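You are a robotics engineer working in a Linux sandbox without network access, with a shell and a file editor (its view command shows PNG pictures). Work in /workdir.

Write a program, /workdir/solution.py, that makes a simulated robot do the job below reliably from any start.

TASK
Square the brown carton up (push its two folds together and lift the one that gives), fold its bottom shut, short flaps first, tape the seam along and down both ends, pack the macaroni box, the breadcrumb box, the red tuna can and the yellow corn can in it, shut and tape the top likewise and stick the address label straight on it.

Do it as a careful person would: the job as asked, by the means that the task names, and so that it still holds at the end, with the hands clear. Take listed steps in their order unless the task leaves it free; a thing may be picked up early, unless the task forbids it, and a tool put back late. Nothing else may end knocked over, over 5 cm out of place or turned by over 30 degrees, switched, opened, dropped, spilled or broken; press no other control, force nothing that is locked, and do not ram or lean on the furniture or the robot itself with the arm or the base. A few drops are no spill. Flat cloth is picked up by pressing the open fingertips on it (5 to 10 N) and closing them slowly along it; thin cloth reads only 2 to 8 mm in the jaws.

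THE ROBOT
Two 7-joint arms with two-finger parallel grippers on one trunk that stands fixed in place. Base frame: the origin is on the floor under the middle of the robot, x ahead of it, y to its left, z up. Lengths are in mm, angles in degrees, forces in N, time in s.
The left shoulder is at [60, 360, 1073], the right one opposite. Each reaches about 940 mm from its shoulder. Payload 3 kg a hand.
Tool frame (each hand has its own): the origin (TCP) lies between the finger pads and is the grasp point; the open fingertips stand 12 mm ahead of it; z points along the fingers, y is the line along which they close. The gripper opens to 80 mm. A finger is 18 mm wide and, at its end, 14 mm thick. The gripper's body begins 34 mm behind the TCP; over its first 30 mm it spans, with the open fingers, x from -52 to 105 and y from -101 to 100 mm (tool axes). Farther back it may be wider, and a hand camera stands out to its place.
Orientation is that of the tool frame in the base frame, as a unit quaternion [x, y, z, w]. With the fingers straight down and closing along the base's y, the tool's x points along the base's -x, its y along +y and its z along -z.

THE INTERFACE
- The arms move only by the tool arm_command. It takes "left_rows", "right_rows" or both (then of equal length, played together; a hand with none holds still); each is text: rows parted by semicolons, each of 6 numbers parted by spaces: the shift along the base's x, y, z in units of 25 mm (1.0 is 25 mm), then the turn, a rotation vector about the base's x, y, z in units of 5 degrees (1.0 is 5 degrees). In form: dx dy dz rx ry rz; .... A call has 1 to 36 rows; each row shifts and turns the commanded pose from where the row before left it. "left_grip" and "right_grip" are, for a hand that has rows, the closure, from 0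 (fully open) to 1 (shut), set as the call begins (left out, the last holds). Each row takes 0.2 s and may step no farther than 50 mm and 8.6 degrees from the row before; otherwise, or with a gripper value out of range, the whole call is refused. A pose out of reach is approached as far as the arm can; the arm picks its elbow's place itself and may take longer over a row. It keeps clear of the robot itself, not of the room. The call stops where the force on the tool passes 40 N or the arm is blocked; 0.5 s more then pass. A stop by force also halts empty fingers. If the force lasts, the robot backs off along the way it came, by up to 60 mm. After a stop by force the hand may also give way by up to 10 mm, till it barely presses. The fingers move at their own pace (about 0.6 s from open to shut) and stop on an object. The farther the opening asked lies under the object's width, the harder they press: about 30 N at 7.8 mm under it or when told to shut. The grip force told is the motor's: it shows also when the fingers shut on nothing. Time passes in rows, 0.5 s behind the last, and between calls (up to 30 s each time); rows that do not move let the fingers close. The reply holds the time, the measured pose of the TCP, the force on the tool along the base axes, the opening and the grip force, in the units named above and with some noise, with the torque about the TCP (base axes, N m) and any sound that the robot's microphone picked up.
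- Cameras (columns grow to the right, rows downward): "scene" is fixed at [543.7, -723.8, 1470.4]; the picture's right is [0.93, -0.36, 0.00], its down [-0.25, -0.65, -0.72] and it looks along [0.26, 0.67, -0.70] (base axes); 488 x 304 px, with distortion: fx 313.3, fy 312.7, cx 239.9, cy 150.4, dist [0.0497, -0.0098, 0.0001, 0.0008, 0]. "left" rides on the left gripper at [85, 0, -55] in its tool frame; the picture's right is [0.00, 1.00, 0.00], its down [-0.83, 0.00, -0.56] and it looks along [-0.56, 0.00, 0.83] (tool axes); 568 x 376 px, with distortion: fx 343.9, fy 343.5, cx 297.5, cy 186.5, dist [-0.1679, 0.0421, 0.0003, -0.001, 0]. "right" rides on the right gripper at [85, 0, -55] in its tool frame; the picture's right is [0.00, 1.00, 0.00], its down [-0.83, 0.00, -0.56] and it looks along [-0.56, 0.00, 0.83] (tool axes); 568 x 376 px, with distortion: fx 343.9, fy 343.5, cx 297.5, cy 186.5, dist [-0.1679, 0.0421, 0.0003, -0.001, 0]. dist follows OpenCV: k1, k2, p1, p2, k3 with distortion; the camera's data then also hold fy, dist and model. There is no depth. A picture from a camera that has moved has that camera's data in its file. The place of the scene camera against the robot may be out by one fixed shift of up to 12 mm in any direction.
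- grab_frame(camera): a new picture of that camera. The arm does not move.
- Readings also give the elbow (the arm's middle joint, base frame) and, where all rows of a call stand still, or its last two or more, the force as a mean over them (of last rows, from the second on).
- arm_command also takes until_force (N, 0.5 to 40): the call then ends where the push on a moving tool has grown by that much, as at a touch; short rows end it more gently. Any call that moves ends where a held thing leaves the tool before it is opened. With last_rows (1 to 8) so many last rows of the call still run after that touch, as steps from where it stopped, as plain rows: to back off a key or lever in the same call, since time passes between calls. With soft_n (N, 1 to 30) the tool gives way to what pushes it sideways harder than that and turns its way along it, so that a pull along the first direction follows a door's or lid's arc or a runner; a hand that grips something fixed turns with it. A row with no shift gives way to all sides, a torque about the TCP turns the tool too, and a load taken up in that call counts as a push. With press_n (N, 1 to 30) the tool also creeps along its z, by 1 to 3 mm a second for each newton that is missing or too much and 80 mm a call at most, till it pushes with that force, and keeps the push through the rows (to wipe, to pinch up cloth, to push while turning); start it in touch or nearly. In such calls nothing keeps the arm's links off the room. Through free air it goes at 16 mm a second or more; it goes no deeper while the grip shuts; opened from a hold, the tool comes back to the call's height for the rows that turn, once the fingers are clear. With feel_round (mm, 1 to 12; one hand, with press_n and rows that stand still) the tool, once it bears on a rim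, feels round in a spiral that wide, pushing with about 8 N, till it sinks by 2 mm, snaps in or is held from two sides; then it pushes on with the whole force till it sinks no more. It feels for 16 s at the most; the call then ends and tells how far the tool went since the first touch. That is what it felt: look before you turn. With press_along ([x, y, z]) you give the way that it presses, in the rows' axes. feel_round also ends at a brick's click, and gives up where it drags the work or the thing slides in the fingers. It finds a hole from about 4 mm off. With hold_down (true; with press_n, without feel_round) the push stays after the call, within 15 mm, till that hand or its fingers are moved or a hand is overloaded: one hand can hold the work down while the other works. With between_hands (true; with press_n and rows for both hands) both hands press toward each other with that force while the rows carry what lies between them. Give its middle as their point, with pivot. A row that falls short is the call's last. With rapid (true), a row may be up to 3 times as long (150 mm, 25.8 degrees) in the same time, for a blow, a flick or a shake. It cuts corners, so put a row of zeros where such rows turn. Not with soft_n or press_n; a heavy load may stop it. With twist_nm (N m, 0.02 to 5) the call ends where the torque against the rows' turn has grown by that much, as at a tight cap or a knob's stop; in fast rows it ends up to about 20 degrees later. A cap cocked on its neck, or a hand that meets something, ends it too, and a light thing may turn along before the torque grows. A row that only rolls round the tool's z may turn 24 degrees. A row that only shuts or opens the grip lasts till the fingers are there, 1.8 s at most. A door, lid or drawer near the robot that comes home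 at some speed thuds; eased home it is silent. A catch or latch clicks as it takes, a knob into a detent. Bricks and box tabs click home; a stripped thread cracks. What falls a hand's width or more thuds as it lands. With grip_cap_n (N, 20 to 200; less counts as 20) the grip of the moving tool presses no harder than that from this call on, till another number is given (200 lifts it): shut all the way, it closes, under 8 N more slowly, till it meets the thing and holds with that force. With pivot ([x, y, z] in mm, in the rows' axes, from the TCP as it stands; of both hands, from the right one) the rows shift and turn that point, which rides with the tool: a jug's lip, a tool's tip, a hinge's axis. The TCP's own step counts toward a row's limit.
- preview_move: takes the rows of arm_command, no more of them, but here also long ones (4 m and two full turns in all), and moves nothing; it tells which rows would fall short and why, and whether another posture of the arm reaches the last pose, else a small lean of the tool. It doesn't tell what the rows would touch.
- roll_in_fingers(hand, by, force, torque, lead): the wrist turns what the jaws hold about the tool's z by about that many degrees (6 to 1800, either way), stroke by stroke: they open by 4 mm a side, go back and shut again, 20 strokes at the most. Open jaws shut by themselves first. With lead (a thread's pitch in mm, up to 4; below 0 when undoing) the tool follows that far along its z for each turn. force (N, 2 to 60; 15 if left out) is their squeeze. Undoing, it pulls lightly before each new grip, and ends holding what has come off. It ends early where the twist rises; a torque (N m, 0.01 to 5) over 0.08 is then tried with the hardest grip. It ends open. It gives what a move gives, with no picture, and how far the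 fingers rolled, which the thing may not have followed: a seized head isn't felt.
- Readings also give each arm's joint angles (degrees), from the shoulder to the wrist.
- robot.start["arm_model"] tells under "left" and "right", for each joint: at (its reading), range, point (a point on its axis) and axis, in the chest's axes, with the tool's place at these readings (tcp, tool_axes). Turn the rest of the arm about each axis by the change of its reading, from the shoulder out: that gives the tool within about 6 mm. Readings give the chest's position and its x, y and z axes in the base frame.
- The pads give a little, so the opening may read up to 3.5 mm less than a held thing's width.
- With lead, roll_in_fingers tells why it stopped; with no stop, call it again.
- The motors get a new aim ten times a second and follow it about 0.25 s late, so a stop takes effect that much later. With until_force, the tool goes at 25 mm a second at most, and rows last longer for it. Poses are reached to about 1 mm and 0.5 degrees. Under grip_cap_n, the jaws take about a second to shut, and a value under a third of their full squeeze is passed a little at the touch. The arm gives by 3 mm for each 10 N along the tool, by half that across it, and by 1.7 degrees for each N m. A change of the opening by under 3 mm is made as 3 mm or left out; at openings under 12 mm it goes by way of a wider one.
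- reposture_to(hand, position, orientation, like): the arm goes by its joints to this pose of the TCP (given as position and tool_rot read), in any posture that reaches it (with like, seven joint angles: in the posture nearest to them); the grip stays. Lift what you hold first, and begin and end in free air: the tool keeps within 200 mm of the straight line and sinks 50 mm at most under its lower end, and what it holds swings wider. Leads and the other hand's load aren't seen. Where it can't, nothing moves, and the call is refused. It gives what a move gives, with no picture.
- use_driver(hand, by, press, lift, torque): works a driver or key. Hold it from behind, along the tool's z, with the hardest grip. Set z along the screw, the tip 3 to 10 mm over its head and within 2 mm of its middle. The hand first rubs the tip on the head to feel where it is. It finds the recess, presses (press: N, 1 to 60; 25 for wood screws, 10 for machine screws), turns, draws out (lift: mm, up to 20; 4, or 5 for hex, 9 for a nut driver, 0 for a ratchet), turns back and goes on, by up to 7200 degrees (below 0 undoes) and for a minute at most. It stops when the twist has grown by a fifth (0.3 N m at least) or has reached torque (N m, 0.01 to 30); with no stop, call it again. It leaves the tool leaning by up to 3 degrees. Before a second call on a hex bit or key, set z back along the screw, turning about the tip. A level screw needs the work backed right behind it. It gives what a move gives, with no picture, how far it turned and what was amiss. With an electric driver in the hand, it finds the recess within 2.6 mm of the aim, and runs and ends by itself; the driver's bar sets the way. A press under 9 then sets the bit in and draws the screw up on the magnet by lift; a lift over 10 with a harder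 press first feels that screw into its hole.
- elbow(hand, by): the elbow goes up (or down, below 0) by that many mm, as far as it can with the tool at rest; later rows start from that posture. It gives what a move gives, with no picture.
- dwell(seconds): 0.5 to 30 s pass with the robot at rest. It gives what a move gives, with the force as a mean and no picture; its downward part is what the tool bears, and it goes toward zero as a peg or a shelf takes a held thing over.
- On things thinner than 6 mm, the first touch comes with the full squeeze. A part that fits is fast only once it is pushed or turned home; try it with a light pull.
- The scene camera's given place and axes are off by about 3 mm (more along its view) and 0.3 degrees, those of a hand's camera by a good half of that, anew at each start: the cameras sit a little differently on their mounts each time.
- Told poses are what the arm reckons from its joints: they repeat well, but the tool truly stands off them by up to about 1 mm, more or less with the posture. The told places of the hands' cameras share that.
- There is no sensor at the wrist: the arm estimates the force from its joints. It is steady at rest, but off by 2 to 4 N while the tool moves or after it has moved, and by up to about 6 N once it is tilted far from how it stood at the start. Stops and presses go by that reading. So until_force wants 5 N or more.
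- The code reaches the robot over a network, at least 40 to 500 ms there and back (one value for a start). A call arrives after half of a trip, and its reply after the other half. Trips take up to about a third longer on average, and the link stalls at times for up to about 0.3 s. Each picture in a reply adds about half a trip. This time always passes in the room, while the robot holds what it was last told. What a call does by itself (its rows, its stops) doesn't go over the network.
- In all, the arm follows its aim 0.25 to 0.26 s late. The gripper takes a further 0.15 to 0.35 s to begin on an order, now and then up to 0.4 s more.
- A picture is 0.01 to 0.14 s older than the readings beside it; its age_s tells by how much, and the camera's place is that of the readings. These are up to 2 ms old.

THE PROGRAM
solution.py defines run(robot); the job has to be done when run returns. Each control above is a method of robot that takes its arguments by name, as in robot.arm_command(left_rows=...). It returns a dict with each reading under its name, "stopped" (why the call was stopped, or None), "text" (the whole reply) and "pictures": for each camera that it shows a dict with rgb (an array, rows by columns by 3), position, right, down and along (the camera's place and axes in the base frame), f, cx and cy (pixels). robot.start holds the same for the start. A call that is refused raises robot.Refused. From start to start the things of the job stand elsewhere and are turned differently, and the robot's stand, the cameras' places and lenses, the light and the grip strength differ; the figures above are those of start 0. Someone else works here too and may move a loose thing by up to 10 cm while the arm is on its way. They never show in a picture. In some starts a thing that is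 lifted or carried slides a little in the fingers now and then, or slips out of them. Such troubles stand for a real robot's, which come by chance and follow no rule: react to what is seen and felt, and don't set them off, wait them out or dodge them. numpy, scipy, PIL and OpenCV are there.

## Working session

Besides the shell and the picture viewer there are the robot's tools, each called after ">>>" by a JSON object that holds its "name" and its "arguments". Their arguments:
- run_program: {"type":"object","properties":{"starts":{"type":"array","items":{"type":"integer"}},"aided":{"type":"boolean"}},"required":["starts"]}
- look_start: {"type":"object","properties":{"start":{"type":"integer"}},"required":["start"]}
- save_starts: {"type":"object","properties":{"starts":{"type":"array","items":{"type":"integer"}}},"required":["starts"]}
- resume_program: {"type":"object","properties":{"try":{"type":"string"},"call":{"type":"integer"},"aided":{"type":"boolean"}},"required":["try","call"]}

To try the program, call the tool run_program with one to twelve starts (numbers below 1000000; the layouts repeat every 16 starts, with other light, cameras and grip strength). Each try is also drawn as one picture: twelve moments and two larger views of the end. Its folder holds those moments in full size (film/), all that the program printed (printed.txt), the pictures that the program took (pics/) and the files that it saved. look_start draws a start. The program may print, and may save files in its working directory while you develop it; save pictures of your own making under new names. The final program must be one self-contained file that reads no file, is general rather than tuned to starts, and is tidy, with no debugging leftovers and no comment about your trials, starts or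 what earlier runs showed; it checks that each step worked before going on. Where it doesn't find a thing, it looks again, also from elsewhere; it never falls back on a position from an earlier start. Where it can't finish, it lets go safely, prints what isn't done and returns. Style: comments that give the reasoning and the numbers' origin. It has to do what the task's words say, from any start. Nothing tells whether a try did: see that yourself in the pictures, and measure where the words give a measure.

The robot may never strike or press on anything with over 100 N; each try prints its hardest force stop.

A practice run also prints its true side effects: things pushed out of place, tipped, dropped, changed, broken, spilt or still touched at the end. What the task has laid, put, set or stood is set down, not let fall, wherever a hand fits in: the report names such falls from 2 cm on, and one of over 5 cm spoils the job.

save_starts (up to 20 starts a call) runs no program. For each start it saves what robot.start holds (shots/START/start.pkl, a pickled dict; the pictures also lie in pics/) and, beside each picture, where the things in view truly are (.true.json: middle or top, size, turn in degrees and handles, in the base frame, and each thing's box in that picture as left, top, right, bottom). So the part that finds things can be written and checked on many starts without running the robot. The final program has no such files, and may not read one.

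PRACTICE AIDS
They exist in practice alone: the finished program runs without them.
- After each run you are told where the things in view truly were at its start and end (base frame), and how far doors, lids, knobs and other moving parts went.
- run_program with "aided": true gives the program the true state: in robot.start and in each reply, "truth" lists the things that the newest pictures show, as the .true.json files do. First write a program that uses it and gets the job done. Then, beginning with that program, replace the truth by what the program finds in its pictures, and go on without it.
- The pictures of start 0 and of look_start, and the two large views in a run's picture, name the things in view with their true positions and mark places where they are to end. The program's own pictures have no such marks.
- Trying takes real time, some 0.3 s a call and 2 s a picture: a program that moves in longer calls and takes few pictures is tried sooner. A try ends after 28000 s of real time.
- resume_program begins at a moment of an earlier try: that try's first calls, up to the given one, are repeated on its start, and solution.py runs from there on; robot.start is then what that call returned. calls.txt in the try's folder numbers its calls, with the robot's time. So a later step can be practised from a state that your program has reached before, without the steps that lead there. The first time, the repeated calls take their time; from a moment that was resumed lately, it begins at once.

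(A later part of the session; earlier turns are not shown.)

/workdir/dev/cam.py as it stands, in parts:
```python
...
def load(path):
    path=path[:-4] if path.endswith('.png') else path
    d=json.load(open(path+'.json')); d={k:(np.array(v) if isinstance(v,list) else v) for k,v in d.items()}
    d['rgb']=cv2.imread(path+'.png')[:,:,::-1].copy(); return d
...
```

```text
truly, at the start (base frame, mm): brown carton middle [661.0, -131.0, 752.0], turned -73.0 degrees; macaroni box middle [926.0, -165.0, 770.0], turned 75.0 degrees; brown carton inside top [618.0, -144.0, 828.0], turned -73.0 degrees; breadcrumb box middle [920.0, -310.0, 767.0], turned 9.0 degrees; red tuna can middle [783.0, 64.0, 769.0], turned -161.0 degrees; yellow corn can middle [700.0, 169.0, 771.0], turned -120.0 degrees; address label middle [888.0, 78.0, 825.0], turned -92.0 degrees; brown carton back bottom flap middle [619.0, -300.0, 761.0], turned to 0.0 degrees (shut 90.0, open 0.0); brown carton right bottom flap middle [632.0, -333.0, 754.0], turned to -0.0 degrees (shut 90.0, open 0.0); brown carton front bottom flap middle [576.0, -156.0, 752.0], turned to 0.0 degrees (shut 90.0, open 0.0); brown carton back wall middle [704.0, -275.0, 761.0], turned to 178.0 degrees (shut 90.0, open 0.0); brown carton right wall middle [714.0, -309.0, 754.0], turned to 2.0 degrees (shut 90.0, open 0.0); brown carton left bottom flap middle [570.0, -122.0, 758.0], turned to 0.0 degrees (shut 90.0, open 0.0); label feeder middle [914.0, 77.0, 787.0], turned -92.0 degrees; brown carton left wall middle [651.0, -97.0, 758.0], turned to 2.0 degrees (shut 90.0, open 0.0); red tape gun middle [755.0, -495.0, 779.0], turned 13.0 degrees
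truly, at the end (base frame, mm): brown carton middle [670.0, -205.0, 802.0], turned 179.0 degrees; address label middle [666.0, -94.0, 855.0], turned -90.0 degrees; brown carton right top flap middle [594.0, -126.0, 849.0], turned to 89.9 degrees (shut 90.0, open 0.0); brown carton back top flap middle [666.0, -90.0, 853.0], turned to 90.2 degrees (shut 90.0, open 0.0); brown carton front top flap middle [671.0, -167.0, 853.0], turned to 90.2 degrees (shut 90.0, open 0.0); brown carton right wall middle [556.0, -127.0, 802.0], turned to 87.7 degrees (shut 90.0, open 0.0); brown carton back wall middle [666.0, -52.0, 802.0], turned to 92.3 degrees (shut 90.0, open 0.0); brown carton left top flap middle [742.0, -131.0, 849.0], turned to 89.9 degrees (shut 90.0, open 0.0); brown carton left wall middle [780.0, -130.0, 802.0], turned to 87.7 degrees (shut 90.0, open 0.0)
truly, parts that move: brown carton back bottom flap turns from 90 (shut) to 0 (open) degrees: 0 at the start, -62.6 to 90.3 on the way, 90 at the end; brown carton right bottom flap turns from 90 (shut) to 0 (open) degrees: -0 at the start, -2.3 to 126.4 on the way, 89.7 at the end; brown carton front bottom flap turns from 90 (shut) to 0 (open) degrees: 0 at the start, -63.7 to 90.3 on the way, 90 at the end; brown carton back wall turns from 90 (shut) to 0 (open) degrees: 178 at the start, 45 to 178 on the way, 92.3 at the end; brown carton right wall turns from 90 (shut) to 0 (open) degrees: 2 at the start, 2 to 135 on the way, 87.7 at the end; brown carton left bottom flap turns from 90 (shut) to 0 (open) degrees: 0 at the start, 0 to 127.4 on the way, 89.7 at the end; brown carton left wall turns from 90 (shut) to 0 (open) degrees: 2 at the start, 2 to 135 on the way, 87.7 at the end; brown carton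 right top flap turns from 90 (shut) to 0 (open) degrees: -0 at the start, -0.8 to 115.8 on the way, 89.9 at the end

start 119: the program ran to its end; ended at 922 s after 368 calls; force stops 0; side effects: none; picture: runs/077_start119/film.png
truly, at the start (base frame, mm): brown carton middle [735.0, -298.0, 752.0], turned -92.0 degrees; macaroni box middle [924.0, -172.0, 770.0], turned -70.0 degrees; brown carton inside top [690.0, -297.0, 828.0], turned -92.0 degrees; breadcrumb box middle [925.0, -388.0, 767.0], turned 1.0 degrees; red tuna can middle [634.0, -107.0, 769.0], turned 131.0 degrees; yellow corn can middle [668.0, 37.0, 771.0], turned -89.0 degrees; address label middle [839.0, -7.0, 825.0], turned -85.0 degrees; brown carton back bottom flap middle [641.0, -445.0, 761.0], turned to 0.0 degrees (shut 90.0, open 0.0); brown carton front bottom flap middle [646.0, -295.0, 752.0], turned to 0.0 degrees (shut 90.0, open 0.0); brown carton left bottom flap middle [651.0, -260.0, 758.0], turned to 0.0 degrees (shut 90.0, open 0.0); brown carton back wall middle [730.0, -448.0, 761.0], turned to 178.0 degrees (shut 90.0, open 0.0); label feeder middle [865.0, -5.0, 787.0], turned -85.0 degrees; brown carton left wall middle [736.0, -263.0, 758.0], turned to 2.0 degrees (shut 90.0, open 0.0); brown carton back top flap middle [819.0, -451.0, 761.0], turned to 0.0 degrees (shut 90.0, open 0.0); red tape gun middle [751.0, -632.0, 779.0], turned 17.0 degrees
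truly, at the end (base frame, mm): brown carton middle [679.0, -252.0, 802.0], turned 179.0 degrees; address label middle [674.0, -140.0, 855.0], turned -92.0 degrees; brown carton right top flap middle [604.0, -172.0, 849.0], turned to 89.8 degrees (shut 90.0, open 0.0); brown carton back top flap middle [675.0, -136.0, 853.0], turned to 90.1 degrees (shut 90.0, open 0.0); brown carton front top flap middle [680.0, -213.0, 853.0], turned to 90.1 degrees (shut 90.0, open 0.0); brown carton right wall middle [565.0, -172.0, 802.0], turned to 87.5 degrees (shut 90.0, open 0.0); brown carton back wall middle [676.0, -98.0, 802.0], turned to 92.5 degrees (shut 90.0, open 0.0); brown carton left top flap middle [751.0, -178.0, 849.0], turned to 89.8 degrees (shut 90.0, open 0.0); brown carton left wall middle [789.0, -177.0, 802.0], turned to 87.5 degrees (shut 90.0, open 0.0)
truly, parts that move: brown carton back bottom flap turns from 90 (shut) to 0 (open) degrees: 0 at the start, -63.6 to 90.3 on the way, 90 at the end; brown carton front bottom flap turns from 90 (shut) to 0 (open) degrees: 0 at the start, -63.8 to 90.3 on the way, 90 at the end; brown carton left bottom flap turns from 90 (shut) to 0 (open) degrees: 0 at the start, 0 to 126.1 on the way, 89.7 at the end; brown carton back wall turns from 90 (shut) to 0 (open) degrees: 178 at the start, 45 to 178 on the way, 92.5 at the end; brown carton left wall turns from 90 (shut) to 0 (open) degrees: 2 at the start, 2 to 135 on the way, 87.5 at the end; brown carton back top flap turns from 90 (shut) to 0 (open) degrees: 0 at the start, -82.9 to 90.3 on the way, 90.1 at the end; brown carton left top flap turns from 90 (shut) to 0 (open) degrees: 0 at the start, 0 to 112.9 on the way, 89.8 at the end; brown carton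 front top flap turns from 90 (shut) to 0 (open) degrees: 0 at the start, -82.2 to 90.3 on the way, 90.1 at the end

start 120: the program ran to its end; ended at 883 s after 351 calls; force stops 0; side effects: none; picture: runs/077_start120/film.png
truly, at the start (base frame, mm): brown carton middle [706.0, -48.0, 752.0], turned -94.0 degrees; macaroni box middle [913.0, -88.0, 770.0], turned 174.0 degrees; brown carton inside top [661.0, -44.0, 828.0], turned -94.0 degrees; breadcrumb box middle [882.0, -182.0, 767.0], turned 9.0 degrees; red tuna can middle [649.0, 137.0, 769.0], turned 130.0 degrees; yellow corn can middle [915.0, 127.0, 771.0], turned 164.0 degrees; address label middle [756.0, 235.0, 825.0], turned -74.0 degrees; label feeder middle [781.0, 242.0, 787.0], turned -74.0 degrees; brown carton back bottom flap middle [606.0, -190.0, 761.0], turned to 0.0 degrees (shut 90.0, open 0.0); brown carton right bottom flap middle [607.0, -226.0, 754.0], turned to -0.0 degrees (shut 90.0, open 0.0); brown carton back wall middle [694.0, -197.0, 761.0], turned to 178.0 degrees (shut 90.0, open 0.0); brown carton right wall middle [692.0, -232.0, 754.0], turned to 2.0 degrees (shut 90.0, open 0.0); brown carton back top flap middle [783.0, -204.0, 761.0], turned to 0.0 degrees (shut 90.0, open 0.0); brown carton front bottom flap middle [617.0, -41.0, 752.0], turned to 0.0 degrees (shut 90.0, open 0.0); brown carton right top flap middle [776.0, -239.0, 754.0], turned to -0.0 degrees (shut 90.0, open 0.0); brown carton left bottom flap middle [624.0, -6.0, 758.0], turned to 0.0 degrees (shut 90.0, open 0.0)
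truly, at the end (base frame, mm): brown carton middle [679.0, -120.0, 802.0], turned 179.0 degrees; address label middle [676.0, -7.0, 855.0], turned -91.0 degrees; brown carton right top flap middle [603.0, -39.0, 849.0], turned to 89.9 degrees (shut 90.0, open 0.0); brown carton back top flap middle [675.0, -4.0, 853.0], turned to 90.2 degrees (shut 90.0, open 0.0); brown carton front top flap middle [679.0, -81.0, 853.0], turned to 90.2 degrees (shut 90.0, open 0.0); brown carton right wall middle [565.0, -40.0, 802.0], turned to 87.5 degrees (shut 90.0, open 0.0); brown carton back wall middle [676.0, 34.0, 802.0], turned to 92.5 degrees (shut 90.0, open 0.0); brown carton left top flap middle [751.0, -46.0, 849.0], turned to 89.9 degrees (shut 90.0, open 0.0); brown carton left wall middle [789.0, -45.0, 802.0], turned to 87.5 degrees (shut 90.0, open 0.0); label feeder middle [781.0, 242.0, 787.0], turned -74.0 degrees
truly, parts that move: brown carton back bottom flap turns from 90 (shut) to 0 (open) degrees: 0 at the start, -62.8 to 90.3 on the way, 90 at the end; brown carton right bottom flap turns from 90 (shut) to 0 (open) degrees: -0 at the start, -0.3 to 127.7 on the way, 89.7 at the end; brown carton back wall turns from 90 (shut) to 0 (open) degrees: 178 at the start, 45 to 178 on the way, 92.5 at the end; brown carton right wall turns from 90 (shut) to 0 (open) degrees: 2 at the start, 2 to 135 on the way, 87.5 at the end; brown carton back top flap turns from 90 (shut) to 0 (open) degrees: 0 at the start, -83.1 to 90.3 on the way, 90.2 at the end; brown carton front bottom flap turns from 90 (shut) to 0 (open) degrees: 0 at the start, -62.9 to 90.3 on the way, 90 at the end; brown carton right top flap turns from 90 (shut) to 0 (open) degrees: -0 at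 the start, -0.8 to 114 on the way, 89.9 at the end; brown carton left bottom flap turns from 90 (shut) to 0 (open) degrees: 0 at the start, 0 to 126.7 on the way, 89.7 at the end

start 121: the program ran to its end; ended at 989 s after 361 calls; force stops 0; side effects: none; picture: runs/077_start121/film.png
truly, at the start (base frame, mm): brown carton middle [723.0, -200.0, 752.0], turned -101.0 degrees; macaroni box middle [916.0, -171.0, 770.0], turned -85.0 degrees; brown carton inside top [679.0, -191.0, 828.0], turned -101.0 degrees; breadcrumb box middle [902.0, -355.0, 767.0], turned -27.0 degrees; red tuna can middle [761.0, -1.0, 769.0], turned -95.0 degrees; yellow corn can middle [658.0, 84.0, 771.0], turned -166.0 degrees; address label middle [905.0, 82.0, 825.0], turned -78.0 degrees; brown carton back bottom flap middle [608.0, -330.0, 761.0], turned to 0.0 degrees (shut 90.0, open 0.0); brown carton right bottom flap middle [605.0, -365.0, 754.0], turned to -0.0 degrees (shut 90.0, open 0.0); brown carton back wall middle [695.0, -347.0, 761.0], turned to 178.0 degrees (shut 90.0, open 0.0); brown carton left bottom flap middle [646.0, -149.0, 758.0], turned to 0.0 degrees (shut 90.0, open 0.0); brown carton front bottom flap middle [636.0, -183.0, 752.0], turned to 0.0 degrees (shut 90.0, open 0.0); brown carton back top flap middle [782.0, -363.0, 761.0], turned to 0.0 degrees (shut 90.0, open 0.0); red tape gun middle [746.0, -553.0, 779.0], turned 11.0 degrees; brown carton left wall middle [730.0, -165.0, 758.0], turned to 2.0 degrees (shut 90.0, open 0.0)
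truly, at the end (base frame, mm): brown carton middle [679.0, -252.0, 802.0], turned 178.0 degrees; address label middle [677.0, -138.0, 855.0], turned -92.0 degrees; brown carton right top flap middle [605.0, -171.0, 849.0], turned to 89.9 degrees (shut 90.0, open 0.0); brown carton back top flap middle [676.0, -136.0, 853.0], turned to 90.2 degrees (shut 90.0, open 0.0); brown carton front top flap middle [680.0, -214.0, 853.0], turned to 90.2 degrees (shut 90.0, open 0.0); brown carton right wall middle [566.0, -171.0, 802.0], turned to 87.5 degrees (shut 90.0, open 0.0); brown carton back wall middle [677.0, -98.0, 802.0], turned to 92.5 degrees (shut 90.0, open 0.0); brown carton left top flap middle [752.0, -179.0, 849.0], turned to 89.9 degrees (shut 90.0, open 0.0); brown carton left wall middle [790.0, -178.0, 802.0], turned to 87.5 degrees (shut 90.0, open 0.0)
truly, parts that move: brown carton back bottom flap turns from 90 (shut) to 0 (open) degrees: 0 at the start, -62.5 to 90.3 on the way, 90 at the end; brown carton right bottom flap turns from 90 (shut) to 0 (open) degrees: -0 at the start, -1.3 to 128.1 on the way, 89.7 at the end; brown carton back wall turns from 90 (shut) to 0 (open) degrees: 178 at the start, 45 to 178 on the way, 92.5 at the end; brown carton left bottom flap turns from 90 (shut) to 0 (open) degrees: 0 at the start, 0 to 125.7 on the way, 89.7 at the end; brown carton front bottom flap turns from 90 (shut) to 0 (open) degrees: 0 at the start, -63.4 to 90.3 on the way, 90 at the end; brown carton back top flap turns from 90 (shut) to 0 (open) degrees: 0 at the start, -81.4 to 90.3 on the way, 90.2 at the end; brown carton left wall turns from 90 (shut) to 0 (open) degrees: 2 at the start, 2 to 135 on the way, 87.5 at the end; brown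 carton left top flap turns from 90 (shut) to 0 (open) degrees: 0 at the start, 0 to 113.1 on the way, 89.9 at the end

start 122: the program ran to its end; ended at 1020 s after 395 calls; force stops 0; side effects: none; picture: runs/077_start122/film.png
truly, at the start (base frame, mm): brown carton middle [723.0, -175.0, 752.0], turned -90.0 degrees; macaroni box middle [918.0, -100.0, 770.0], turned -87.0 degrees; brown carton inside top [678.0, -175.0, 828.0], turned -90.0 degrees; breadcrumb box middle [916.0, -215.0, 767.0], turned -178.0 degrees; red tuna can middle [691.0, 9.0, 769.0], turned -167.0 degrees; yellow corn can middle [601.0, -8.0, 771.0], turned 174.0 degrees; address label middle [848.0, 95.0, 825.0], turned -90.0 degrees; brown carton back bottom flap middle [634.0, -325.0, 761.0], turned to 0.0 degrees (shut 90.0, open 0.0); brown carton right bottom flap middle [638.0, -360.0, 754.0], turned to -0.0 degrees (shut 90.0, open 0.0); brown carton left bottom flap middle [638.0, -140.0, 758.0], turned to 0.0 degrees (shut 90.0, open 0.0); brown carton back wall middle [723.0, -325.0, 761.0], turned to 178.0 degrees (shut 90.0, open 0.0); brown carton right wall middle [723.0, -360.0, 754.0], turned to 2.0 degrees (shut 90.0, open 0.0); brown carton front bottom flap middle [634.0, -175.0, 752.0], turned to 0.0 degrees (shut 90.0, open 0.0); brown carton left wall middle [723.0, -140.0, 758.0], turned to 2.0 degrees (shut 90.0, open 0.0); label feeder middle [874.0, 95.0, 787.0], turned -90.0 degrees; red tape gun middle [747.0, -546.0, 779.0], turned 10.0 degrees
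truly, at the end (base frame, mm): brown carton middle [678.0, -252.0, 802.0], turned 179.0 degrees; address label middle [674.0, -140.0, 855.0], turned -91.0 degrees; brown carton right top flap middle [602.0, -173.0, 849.0], turned to 89.9 degrees (shut 90.0, open 0.0); brown carton back top flap middle [673.0, -137.0, 853.0], turned to 90.2 degrees (shut 90.0, open 0.0); brown carton front top flap middle [678.0, -214.0, 853.0], turned to 90.2 degrees (shut 90.0, open 0.0); brown carton right wall middle [564.0, -173.0, 802.0], turned to 87.5 degrees (shut 90.0, open 0.0); brown carton back wall middle [674.0, -98.0, 802.0], turned to 92.5 degrees (shut 90.0, open 0.0); brown carton left top flap middle [750.0, -178.0, 849.0], turned to 89.9 degrees (shut 90.0, open 0.0); brown carton left wall middle [788.0, -177.0, 802.0], turned to 87.5 degrees (shut 90.0, open 0.0)
truly, parts that move: brown carton back bottom flap turns from 90 (shut) to 0 (open) degrees: 0 at the start, -62.8 to 90.3 on the way, 90 at the end; brown carton right bottom flap turns from 90 (shut) to 0 (open) degrees: -0 at the start, -0 to 128.5 on the way, 89.7 at the end; brown carton left bottom flap turns from 90 (shut) to 0 (open) degrees: 0 at the start, 0 to 123.4 on the way, 89.7 at the end; brown carton back wall turns from 90 (shut) to 0 (open) degrees: 178 at the start, 45 to 178 on the way, 92.5 at the end; brown carton right wall turns from 90 (shut) to 0 (open) degrees: 2 at the start, 2 to 135 on the way, 87.5 at the end; brown carton front bottom flap turns from 90 (shut) to 0 (open) degrees: 0 at the start, -63.5 to 90.3 on the way, 90 at the end; brown carton left wall turns from 90 (shut) to 0 (open) degrees: 2 at the start, 2 to 135 on the way, 87.5 at the end; brown carton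 back top flap turns from 90 (shut) to 0 (open) degrees: 0 at the start, -82.1 to 90.3 on the way, 90.2 at the end

start 123: the program ran to its end; ended at 843 s after 349 calls; force stops 0; side effects: none; picture: runs/077_start123/film.png
truly, at the start (base frame, mm): brown carton middle [723.0, -125.0, 752.0], turned -90.0 degrees; macaroni box middle [917.0, -98.0, 770.0], turned 162.0 degrees; brown carton inside top [678.0, -125.0, 828.0], turned -90.0 degrees; breadcrumb box middle [922.0, -239.0, 767.0], turned 145.0 degrees; red tuna can middle [578.0, 109.0, 769.0], turned 2.0 degrees; yellow corn can middle [645.0, 199.0, 771.0], turned 38.0 degrees; address label middle [848.0, 145.0, 825.0], turned -90.0 degrees; brown carton back bottom flap middle [634.0, -275.0, 761.0], turned to 0.0 degrees (shut 90.0, open 0.0); brown carton right bottom flap middle [638.0, -310.0, 754.0], turned to -0.0 degrees (shut 90.0, open 0.0); brown carton back wall middle [723.0, -275.0, 761.0], turned to 178.0 degrees (shut 90.0, open 0.0); brown carton right wall middle [723.0, -310.0, 754.0], turned to 2.0 degrees (shut 90.0, open 0.0); brown carton front bottom flap middle [634.0, -125.0, 752.0], turned to 0.0 degrees (shut 90.0, open 0.0); brown carton left bottom flap middle [638.0, -90.0, 758.0], turned to 0.0 degrees (shut 90.0, open 0.0); brown carton back top flap middle [812.0, -275.0, 761.0], turned to 0.0 degrees (shut 90.0, open 0.0); brown carton left wall middle [723.0, -90.0, 758.0], turned to 2.0 degrees (shut 90.0, open 0.0); red tape gun middle [747.0, -496.0, 779.0], turned 10.0 degrees
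truly, at the end (base frame, mm): brown carton middle [680.0, -196.0, 802.0], turned 179.0 degrees; address label middle [680.0, -82.0, 855.0], turned -91.0 degrees; brown carton right top flap middle [605.0, -116.0, 849.0], turned to 89.9 degrees (shut 90.0, open 0.0); brown carton front top flap middle [681.0, -158.0, 853.0], turned to 90.2 degrees (shut 90.0, open 0.0); brown carton back top flap middle [676.0, -81.0, 853.0], turned to 90.2 degrees (shut 90.0, open 0.0); brown carton right wall middle [567.0, -117.0, 802.0], turned to 87.5 degrees (shut 90.0, open 0.0); brown carton back wall middle [677.0, -43.0, 802.0], turned to 92.5 degrees (shut 90.0, open 0.0); brown carton left top flap middle [752.0, -123.0, 849.0], turned to 89.9 degrees (shut 90.0, open 0.0); brown carton left wall middle [791.0, -122.0, 802.0], turned to 87.5 degrees (shut 90.0, open 0.0)
truly, parts that move: brown carton back bottom flap turns from 90 (shut) to 0 (open) degrees: 0 at the start, -61.5 to 90.3 on the way, 90 at the end; brown carton right bottom flap turns from 90 (shut) to 0 (open) degrees: -0 at the start, -0.6 to 128.2 on the way, 89.7 at the end; brown carton back wall turns from 90 (shut) to 0 (open) degrees: 178 at the start, 45 to 178 on the way, 92.5 at the end; brown carton right wall turns from 90 (shut) to 0 (open) degrees: 2 at the start, 2 to 135 on the way, 87.5 at the end; brown carton front bottom flap turns from 90 (shut) to 0 (open) degrees: 0 at the start, -63.8 to 90.3 on the way, 90 at the end; brown carton left bottom flap turns from 90 (shut) to 0 (open) degrees: 0 at the start, 0 to 123.6 on the way, 89.7 at the end; brown carton back top flap turns from 90 (shut) to 0 (open) degrees: 0 at the start, -82.4 to 90.3 on the way, 90.2 at the end; brown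 carton left wall turns from 90 (shut) to 0 (open) degrees: 2 at the start, 2 to 135 on the way, 87.5 at the end

start 124: the program ran to its end; ended at 1031 s after 386 calls; force stops 0; side effects: none; picture: runs/077_start124/film.png
truly, at the start (base frame, mm): brown carton middle [709.0, -301.0, 752.0], turned -71.0 degrees; macaroni box middle [929.0, -192.0, 770.0], turned -105.0 degrees; brown carton inside top [667.0, -316.0, 828.0], turned -71.0 degrees; breadcrumb box middle [927.0, -381.0, 767.0], turned -129.0 degrees; red tuna can middle [639.0, -111.0, 769.0], turned 110.0 degrees; yellow corn can middle [671.0, 27.0, 771.0], turned -119.0 degrees; address label middle [875.0, -5.0, 825.0], turned -88.0 degrees; brown carton left bottom flap middle [618.0, -296.0, 758.0], turned to 0.0 degrees (shut 90.0, open 0.0); brown carton front bottom flap middle [625.0, -331.0, 752.0], turned to 0.0 degrees (shut 90.0, open 0.0); brown carton left wall middle [698.0, -268.0, 758.0], turned to 2.0 degrees (shut 90.0, open 0.0); brown carton back bottom flap middle [675.0, -472.0, 761.0], turned to 0.0 degrees (shut 90.0, open 0.0); brown carton right bottom flap middle [690.0, -504.0, 754.0], turned to -0.0 degrees (shut 90.0, open 0.0); brown carton back wall middle [759.0, -443.0, 761.0], turned to 178.0 degrees (shut 90.0, open 0.0); brown carton left top flap middle [778.0, -240.0, 758.0], turned to 0.0 degrees (shut 90.0, open 0.0)
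truly, at the end (base frame, mm): brown carton middle [679.0, -251.0, 802.0], turned 179.0 degrees; address label middle [675.0, -139.0, 855.0], turned -91.0 degrees; brown carton right top flap middle [604.0, -171.0, 849.0], turned to 89.9 degrees (shut 90.0, open 0.0); brown carton back top flap middle [675.0, -136.0, 853.0], turned to 90.2 degrees (shut 90.0, open 0.0); brown carton front top flap middle [680.0, -213.0, 853.0], turned to 90.2 degrees (shut 90.0, open 0.0); brown carton right wall middle [566.0, -172.0, 802.0], turned to 87.5 degrees (shut 90.0, open 0.0); brown carton back wall middle [676.0, -98.0, 802.0], turned to 92.5 degrees (shut 90.0, open 0.0); brown carton left top flap middle [751.0, -177.0, 849.0], turned to 89.9 degrees (shut 90.0, open 0.0); brown carton left wall middle [789.0, -176.0, 802.0], turned to 87.5 degrees (shut 90.0, open 0.0)
truly, parts that move: brown carton left bottom flap turns from 90 (shut) to 0 (open) degrees: 0 at the start, 0 to 128 on the way, 89.7 at the end; brown carton front bottom flap turns from 90 (shut) to 0 (open) degrees: 0 at the start, -63.8 to 90.3 on the way, 90 at the end; brown carton left wall turns from 90 (shut) to 0 (open) degrees: 2 at the start, 2 to 135 on the way, 87.5 at the end; brown carton back bottom flap turns from 90 (shut) to 0 (open) degrees: 0 at the start, -62.8 to 90.3 on the way, 90 at the end; brown carton right bottom flap turns from 90 (shut) to 0 (open) degrees: -0 at the start, -1.2 to 125 on the way, 89.7 at the end; brown carton back wall turns from 90 (shut) to 0 (open) degrees: 178 at the start, 45 to 178 on the way, 92.5 at the end; brown carton left top flap turns from 90 (shut) to 0 (open) degrees: 0 at the start, 0 to 112.5 on the way, 89.9 at the end; brown carton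 front top flap turns from 90 (shut) to 0 (open) degrees: 0 at the start, -82.6 to 90.3 on the way, 90.2 at the end

start 125: the program ran to its end; ended at 872 s after 359 calls; force stops 0; side effects: none; picture: runs/077_start125/film.png
truly, at the start (base frame, mm): brown carton middle [732.0, -185.0, 752.0], turned -95.0 degrees; macaroni box middle [910.0, -82.0, 770.0], turned 84.0 degrees; brown carton inside top [687.0, -181.0, 828.0], turned -95.0 degrees; breadcrumb box middle [894.0, -229.0, 767.0], turned 75.0 degrees; red tuna can middle [650.0, 51.0, 769.0], turned 90.0 degrees; yellow corn can middle [742.0, -2.0, 771.0], turned 24.0 degrees; address label middle [902.0, 76.0, 825.0], turned -109.0 degrees; brown carton back bottom flap middle [629.0, -326.0, 761.0], turned to 0.0 degrees (shut 90.0, open 0.0); brown carton right bottom flap middle [630.0, -362.0, 754.0], turned to -0.0 degrees (shut 90.0, open 0.0); brown carton front bottom flap middle [643.0, -177.0, 752.0], turned to 0.0 degrees (shut 90.0, open 0.0); brown carton left bottom flap middle [651.0, -142.0, 758.0], turned to 0.0 degrees (shut 90.0, open 0.0); brown carton back wall middle [718.0, -335.0, 761.0], turned to 178.0 degrees (shut 90.0, open 0.0); brown carton right wall middle [715.0, -370.0, 754.0], turned to 2.0 degrees (shut 90.0, open 0.0); brown carton left wall middle [735.0, -150.0, 758.0], turned to 2.0 degrees (shut 90.0, open 0.0)
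truly, at the end (base frame, mm): brown carton middle [682.0, -250.0, 802.0], turned 178.0 degrees; address label middle [684.0, -139.0, 855.0], turned -92.0 degrees; brown carton right top flap middle [608.0, -170.0, 849.0], turned to 89.9 degrees (shut 90.0, open 0.0); brown carton back top flap middle [679.0, -135.0, 853.0], turned to 90.2 degrees (shut 90.0, open 0.0); brown carton front top flap middle [684.0, -212.0, 853.0], turned to 90.2 degrees (shut 90.0, open 0.0); brown carton right wall middle [570.0, -170.0, 802.0], turned to 87.5 degrees (shut 90.0, open 0.0); brown carton back wall middle [680.0, -97.0, 802.0], turned to 92.5 degrees (shut 90.0, open 0.0); brown carton left top flap middle [755.0, -177.0, 849.0], turned to 89.9 degrees (shut 90.0, open 0.0); brown carton left wall middle [793.0, -176.0, 802.0], turned to 87.5 degrees (shut 90.0, open 0.0); red tape gun middle [749.0, -517.0, 779.0], turned 8.0 degrees
truly, parts that move: brown carton back bottom flap turns from 90 (shut) to 0 (open) degrees: 0 at the start, -63.2 to 90.3 on the way, 90 at the end; brown carton right bottom flap turns from 90 (shut) to 0 (open) degrees: -0 at the start, -1.9 to 128.1 on the way, 89.7 at the end; brown carton front bottom flap turns from 90 (shut) to 0 (open) degrees: 0 at the start, -62.9 to 90.3 on the way, 90 at the end; brown carton left bottom flap turns from 90 (shut) to 0 (open) degrees: 0 at the start, 0 to 126 on the way, 89.7 at the end; brown carton back wall turns from 90 (shut) to 0 (open) degrees: 178 at the start, 45 to 178 on the way, 92.5 at the end; brown carton right wall turns from 90 (shut) to 0 (open) degrees: 2 at the start, 2 to 135 on the way, 87.5 at the end; brown carton left wall turns from 90 (shut) to 0 (open) degrees: 2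 at the start, 2 to 135 on the way, 87.5 at the end; brown carton back top flap turns from 90 (shut) to 0 (open) degrees: 0 at the start, -82.5 to 90.3 on the way, 90.2 at the end

start 126: the program ran to its end; ended at 942 s after 350 calls; force stops 0; side effects: none; picture: runs/077_start126/film.png
truly, at the start (base frame, mm): brown carton middle [723.0, -225.0, 752.0], turned -90.0 degrees; macaroni box middle [900.0, -194.0, 770.0], turned 89.0 degrees; brown carton inside top [678.0, -225.0, 828.0], turned -90.0 degrees; breadcrumb box middle [900.0, -381.0, 767.0], turned 116.0 degrees; red tuna can middle [606.0, 68.0, 769.0], turned 83.0 degrees; yellow corn can middle [596.0, -59.0, 771.0], turned -109.0 degrees; address label middle [848.0, 45.0, 825.0], turned -90.0 degrees; label feeder middle [874.0, 45.0, 787.0], turned -90.0 degrees; brown carton back bottom flap middle [634.0, -375.0, 761.0], turned to 0.0 degrees (shut 90.0, open 0.0); brown carton right bottom flap middle [638.0, -410.0, 754.0], turned to -0.0 degrees (shut 90.0, open 0.0); brown carton front bottom flap middle [634.0, -225.0, 752.0], turned to 0.0 degrees (shut 90.0, open 0.0); brown carton left bottom flap middle [638.0, -190.0, 758.0], turned to 0.0 degrees (shut 90.0, open 0.0); brown carton left wall middle [723.0, -190.0, 758.0], turned to 2.0 degrees (shut 90.0, open 0.0); brown carton back wall middle [723.0, -375.0, 761.0], turned to 178.0 degrees (shut 90.0, open 0.0); brown carton right wall middle [723.0, -411.0, 754.0], turned to 2.0 degrees (shut 90.0, open 0.0)
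truly, at the end (base frame, mm): brown carton middle [675.0, -250.0, 802.0], turned 178.0 degrees; address label middle [673.0, -139.0, 855.0], turned -92.0 degrees; brown carton right top flap middle [601.0, -170.0, 849.0], turned to 89.9 degrees (shut 90.0, open 0.0); brown carton back top flap middle [673.0, -135.0, 853.0], turned to 90.2 degrees (shut 90.0, open 0.0); brown carton front top flap middle [676.0, -212.0, 853.0], turned to 90.2 degrees (shut 90.0, open 0.0); brown carton right wall middle [563.0, -170.0, 802.0], turned to 87.8 degrees (shut 90.0, open 0.0); brown carton back wall middle [674.0, -97.0, 802.0], turned to 92.2 degrees (shut 90.0, open 0.0); brown carton left top flap middle [748.0, -177.0, 849.0], turned to 89.9 degrees (shut 90.0, open 0.0); brown carton left wall middle [786.0, -177.0, 802.0], turned to 87.8 degrees (shut 90.0, open 0.0)
truly, parts that move: brown carton back bottom flap turns from 90 (shut) to 0 (open) degrees: 0 at the start, -62 to 90.3 on the way, 90 at the end; brown carton right bottom flap turns from 90 (shut) to 0 (open) degrees: -0 at the start, -0.7 to 126.2 on the way, 89.7 at the end; brown carton front bottom flap turns from 90 (shut) to 0 (open) degrees: 0 at the start, -62.4 to 90.3 on the way, 90 at the end; brown carton left bottom flap turns from 90 (shut) to 0 (open) degrees: 0 at the start, 0 to 125.1 on the way, 89.7 at the end; brown carton left wall turns from 90 (shut) to 0 (open) degrees: 2 at the start, 2 to 135 on the way, 87.8 at the end; brown carton back wall turns from 90 (shut) to 0 (open) degrees: 178 at the start, 45 to 178 on the way, 92.2 at the end; brown carton right wall turns from 90 (shut) to 0 (open) degrees: 2 at the start, 2 to 135 on the way, 87.8 at the end; brown carton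 back top flap turns from 90 (shut) to 0 (open) degrees: 0 at the start, -82.4 to 90.3 on the way, 90.2 at the end
```

```bash
cd /workdir; rm -rf /tmp/src_bak_1320; cp -r src /tmp/src_bak_1320; N=5 dev/sum 077 | grep -v "one picture"; ls runs/077_start122 runs/077_start122/film
```

```text
== 077_start104: 
SEE label  NOT did not see the label
SEE label  NOT did not see the label
== 077_start116: 
== 077_start117: 
== 077_start118: 
== 077_start119: 
== 077_start120: 
== 077_start121: 
== 077_start122: 
#162 t420 r gun_to_ho:1562 e4.3/0 712 -531 817 g0 heard: thud | stopped in row 32 (right hand): the held thing left the tool
#257 t634 l pick:1025 e0.9/0 684 126 865 g22 stopped in row 6 (left hand): the held thing left the tool
SEE goods tuna NOT did not see the tuna can
#333 t866 r gun_to_ca:1558 e61.3/0 716 -465 814 g0 stopped in row 5 (right hand): the held thing left the tool
== 077_start123: 
#285 t697 r gun_to_ca:1558 e25.6/0 718 -367 814 g0 stopped in row 7 (right hand): the held thing left the tool
== 077_start124: 
SEE goods tuna NOT did not see the tuna can
#177 t467 r gun_to_ho:1562 e172.9/0 748 -524 986 g0 heard: thud | stopped in row 18 (right hand): the held thing left the tool
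== 077_start125: 
== 077_start126: 
runs/077_start122:
calls.txt
ck_s1.pkl
ck_s10.pkl
ck_s11.pkl
ck_s12.pkl
ck_s13.pkl
ck_s14.pkl
ck_s15.pkl
ck_s16.pkl
ck_s2.pkl
ck_s3.pkl
ck_s4.pkl
ck_s5.pkl
ck_s6.pkl
ck_s7.pkl
ck_s8.pkl
ck_s9.pkl
film
film.png
log.txt
pics
printed.txt
solution.py

runs/077_start122/film:
00_0s.png
01_38s.png
02_69s.png
03_126s.png
04_159s.png
05_231s.png
06_302s.png
07_430s.png
08_540s.png
09_745s.png
10_883s.png
11_1020s.png
```

View /workdir/runs/077_start122/film.png

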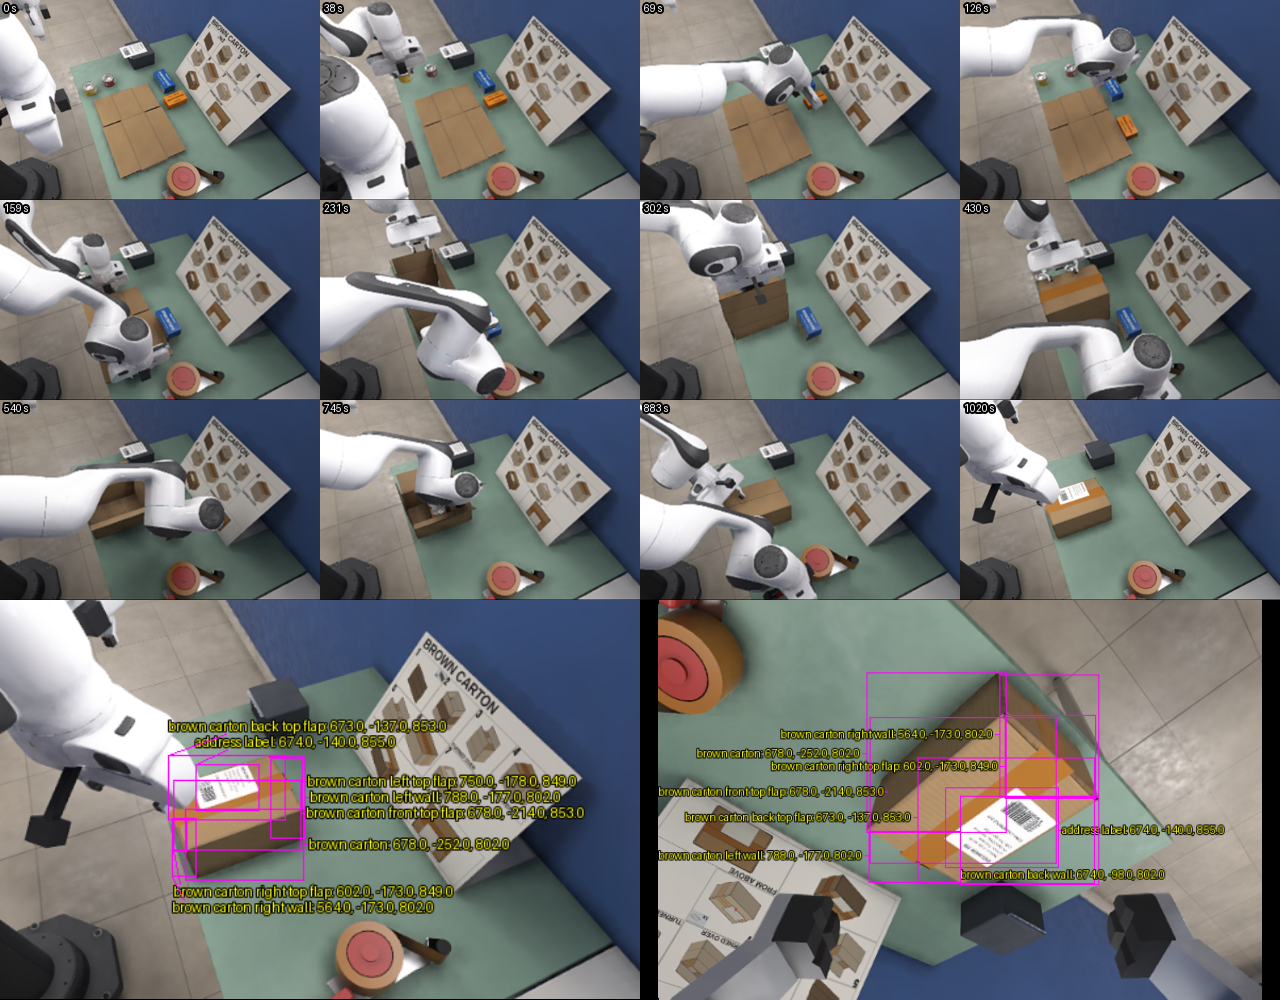

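```bash
cd /workdir; ls pics | head -30; ls /tmp/*.png | head -40
```

```text
/tmp/a.png
/tmp/all_right.png
/tmp/all_scene.png
/tmp/b.png
/tmp/lay.png
/tmp/m.png
/tmp/s0_left.png
/tmp/s0_right.png
/tmp/s0_scene.png
```

```bash
cd /workdir; python3 - <<'E'
import json,glob,numpy as np,cv2
# find the hand picture that looks most squarely at the board
best=[]
for f in glob.glob('runs/0[0-3]*/pics/*.json')+glob.glob('runs/077_start12[0-3]/pics/*.json'):
    if 'true' in f or 'scene' in f: continue
    try: d=json.load(open(f))
    except: continue
    if 'position' not in d: continue
    p=np.array(d['position']); a=np.array(d['along']); t=np.array([1090,-330,900.])
    v=t-p; n=np.linalg.norm(v)
    if v@a/n>0.9: best.append((n,f))
best.sort(); print(best[:6])
E
```

```text
[(np.float64(298.40169235445035), 'runs/002_start0/pics/006_right.json'), (np.float64(454.7442907832928), 'runs/002_start0/pics/003_right.json'), (np.float64(518.7483975878865), 'runs/006_start11/pics/007_right.json'), (np.float64(614.0489394176982), 'runs/028_start11/pics/183_left.json'), (np.float64(639.3489657456247), 'runs/027_start11/pics/177_left.json'), (np.float64(640.2253509507414), 'runs/016_start11/pics/109_left.json')]
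```

```bash
cd /workdir; python3 -c "
from PIL import Image
a=Image.open('runs/002_start0/pics/006_right.png'); a.resize((a.width*2,a.height*2),Image.LANCZOS).save('/tmp/a.png')"
```

```text
(no output)
```

View /tmp/a.png

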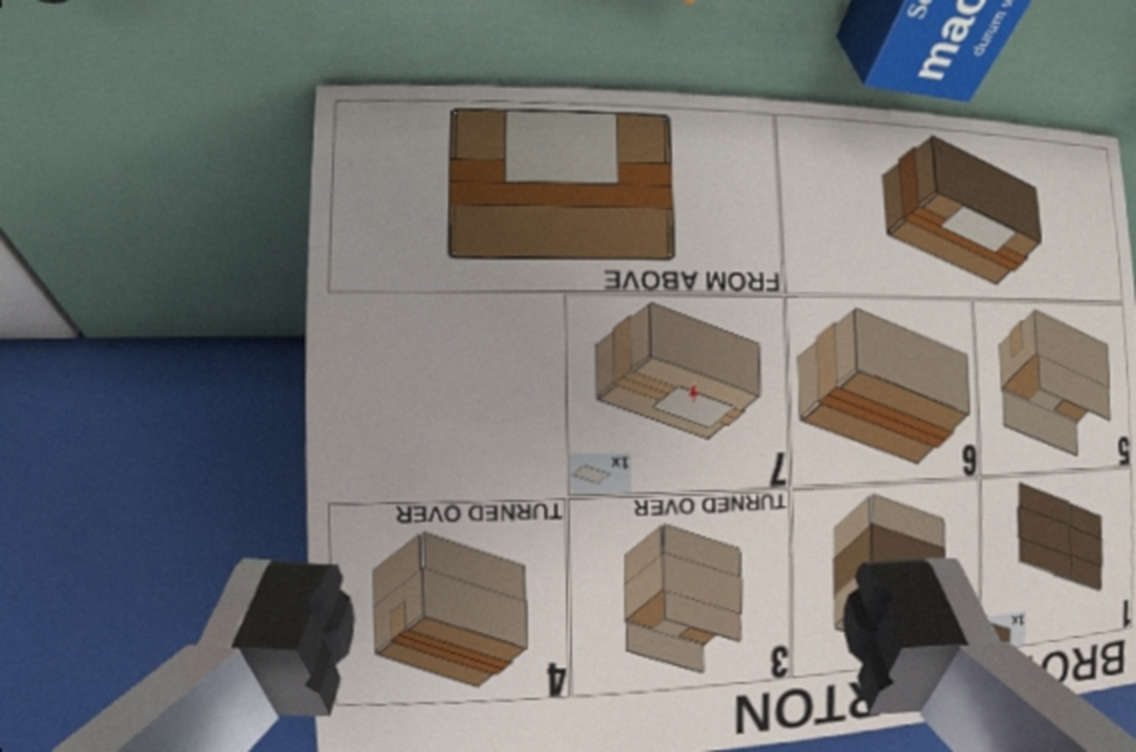

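```bash
cd /workdir; grep -E "left the tool" runs/0[3-7][0-9]_*/log.txt | grep -v "^runs/0\(6[4-9]\|7[0-2]\|7[4-6]\)" | sed -E 's/runs.//; s/.log.txt//; s/ F [-0-9. ]* T [-0-9. ]* g/ g/; s/ q [-0-9 ]*/ /; s/: the held.*//; s/\.[0-9] / /g; s/ hand\)/)/' | cut -c1-125; ls dev/*.py | wc -l; sed -n 1,40p dev/rep.py
```

```text
041_start0:#52 t88 r pick:994 e1.0/0 860 -151 854 g0 stopped in row 5 (right)
046_start21:#264 t645 l pack:1514 e49.1/2 675 -92 1004 g0 heard: thud | stopped in row 8 (left)
048_start21:#139 t345 r run_gun:1433 e137.2/70 771 -297 1133 g0 heard: thud | stopped in row 31 (right)
054_start1:#157 t378 r take_gun:1425 e51.8/0 715 -667 877 g0 stopped in row 4 (right)
054_start10:#22 t34 l pick:980 e0.8/0 601 -8 872 g27 stopped in row 5 (left)
054_start10:#160 t361 r take_gun:1425 e59.5/0 712 -569 869 g0 stopped in row 4 (right)
054_start10:#207 t494 r run_gun:1449 e5.2/9 780 -170 1068 g0 stopped in row 4 (right)
054_start13:#216 t559 r pick:980 e0.8/0 824 -345 858 g28 stopped in row 5 (right)
056_start10:#155 t360 r run:1799 e0.5/0 697 -572 808 g0 stopped in row 2 (right)
060_start1:#221 t549 r pick:980 e0.9/0 827 -346 859 g38 stopped in row 5 (right)
060_start1:#312 t792 r run_gun:1450 e282.1/69 763 -453 1040 g0 heard: thud | stopped in row 9 (right)
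060_start10:#10 t17 l shift_goo:1020 e76.9/0 719 65 883 g0 heard: thud | stopped in row 12 (left)
060_start11:#264 t670 r take_gun:1430 e61.0/0 713 -518 868 g0 stopped in row 4 (right)
060_start21:#296 t767 r tape:1401 e164.8/0 717 -618 968 g0 heard: thud | stopped in row 25 (right)
060_start5:#69 t124 r pick:980 e0.6/0 850 -182 863 g28 stopped in row 5 (right)
061_start1:#305 t794 r run:1806 e1.5/0 752 -505 1031 g0 heard: thud | stopped in row 2 (right)
061_start1:G stopped in row 2 (right)
062_start1:#312 t792 r gun_to_ca:1463 e242.5/115 722 -389 1009 g0 heard: thud | stopped in row 5 (right)
063_start107:#123 t328 r gun_to_ho:1466 e119.4/0 712 -480 933 g0 heard: thud | stopped in row 19 (right)
063_start107:#196 t484 r pick:989 e1.0/0 826 -298 859 g35 stopped in row 5 (right)
073_start107:#19 t33 r shift_goo:1053 e99.4/87 843 -255 899 g4 heard: thud | stopped in row 23 (right)
073_start107:#277 t700 r gun_to_ca:1543 e55.8/0 718 -412 813 g0 stopped in row 5 (right)
073_start113:#224 t538 r pick:1013 e19.6/0 828 -336 841 g0 stopped in row 5 (right)
073_start113:#310 t764 r gun_to_ca:1544 e256.5/114 728 -387 1008 g0 stopped in row 5 (right)
073_start115:#139 t386 r gun_to_ca:1544 e420.0/120 710 -381 962 g0 stopped in row 4 (right)
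077_start122:#162 t420 r gun_to_ho:1562 e4.3/0 712 -531 817 g0 heard: thud | stopped in row 32 (right)
077_start122:#257 t634 l pick:1025 e0.9/0 684 126 865 g22 stopped in row 6 (left)
077_start122:#333 t866 r gun_to_ca:1558 e61.3/0 716 -465 814 g0 stopped in row 5 (right)
077_start123:#285 t697 r gun_to_ca:1558 e25.6/0 718 -367 814 g0 stopped in row 7 (right)
077_start124:#177 t467 r gun_to_ho:1562 e172.9/0 748 -524 986 g0 heard: thud | stopped in row 18 (right)
70
def rep(path,*pairs):
    s=open(path).read()
    for a,b in zip(pairs[::2],pairs[1::2]):
        assert s.count(a)==1,(s.count(a),a)
        s=s.replace(a,b)
    open(path,'w').write(s)
```

```bash
cd /workdir; for s in 117 118 126; do grep -E "^STEP|TRUTH" runs/077_start$s/log.txt | sed -E 's/^STEP ([0-9]+).*/|\1:/; /TRUTH/{s/.*left W (-?[0-9]+)@.*/\1/; /TRUTH/d}' | uniq | tr '\n' ' '; echo; grep "SEE tube" runs/077_start$s/log.txt | cut -c1-110; done; python3 - <<'E'
import json,glob
for f in sorted(glob.glob('/workdir/runs/077_start117/pics/*.true.json'))[:0]: print(f)
E
grep -h "quarter_t" runs/07[37]_*/log.txt | awk '{print $3,$4,$5}' | sed 's/\/.*//; s/ e/ /' | awk '{k=$1" "$2; n[k]++; if(!(k in lo)||$3<lo[k])lo[k]=$3; if($3>hi[k])hi[k]=$3} END{for(k in n)print k,n[k],lo[k],hi[k]}' | sort -k2
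```

```text
|0: 2 |1: 92 |2: |3: 90 |4: 90 87 |5: 88 |6: 87 88 |7: |8: |9: 88 |10: 88 |11: 88 |12: 88 |13: |14: 88 |15: 88 
SEE tube  [ 670.4 -218.4  906.8] y0.1 [-2.2] q0.95/0.98/434 ERR [ 0.4 -0.4  0. ] -89.9
|0: 2 |1: 92 |2: |3: 90 |4: 90 87 |5: 88 |6: 88 |7: |8: |9: 88 |10: 88 |11: 88 |12: 88 |13: |14: 88 |15: 88 
SEE tube  [ 666.9 -128.7  906.8] y2.8 [-1.9] q0.96/0.98/445 ERR [-0.1 -1.2  0. ] 89.8
|0: 2 |1: 92 |2: |3: 90 |4: 90 87 |5: 88 |6: 88 |7: |8: |9: 88 |10: 88 |11: 88 |12: 88 |13: |14: 88 |15: 88 
SEE tube  [ 670.4 -219.6  906.8] y0.1 [-2.1] q0.95/0.98/441 ERR [-1.6 -0.1  0. ] -89.9
l quarter_t:1303 30 0.1 1.9
r quarter_t:1303 30 0.4 1.7
l quarter_t:1305 30 3.7 6.6
r quarter_t:1305 30 3.8 5.4
r quarter_t:1306 30 3.5 5.7
l quarter_t:1306 30 3.6 5.8
l quarter_t:1307 30 3.7 5.8
r quarter_t:1307 30 3.7 6.2
l quarter_t:1308 30 0.1 1.8
r quarter_t:1308 30 0.3 1.8
l quarter_t:1309 30 0.2 1.7
r quarter_t:1309 30 0.2 1.8
r quarter_t:1317 36 0.4 1.9
l quarter_t:1317 36 0.4 2.4
l quarter_t:1319 36 3.1 6.0
r quarter_t:1319 36 3.5 5.5
l quarter_t:1320 36 2.7 5.9
r quarter_t:1320 36 3.3 5.8
l quarter_t:1321 36 3.2 6.0
r quarter_t:1321 36 3.6 6.0
r quarter_t:1322 36 0.1 1.9
l quarter_t:1322 36 0.3 1.5
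l quarter_t:1323 36 0.2 1.8
r quarter_t:1323 36 0.3 1.8
```

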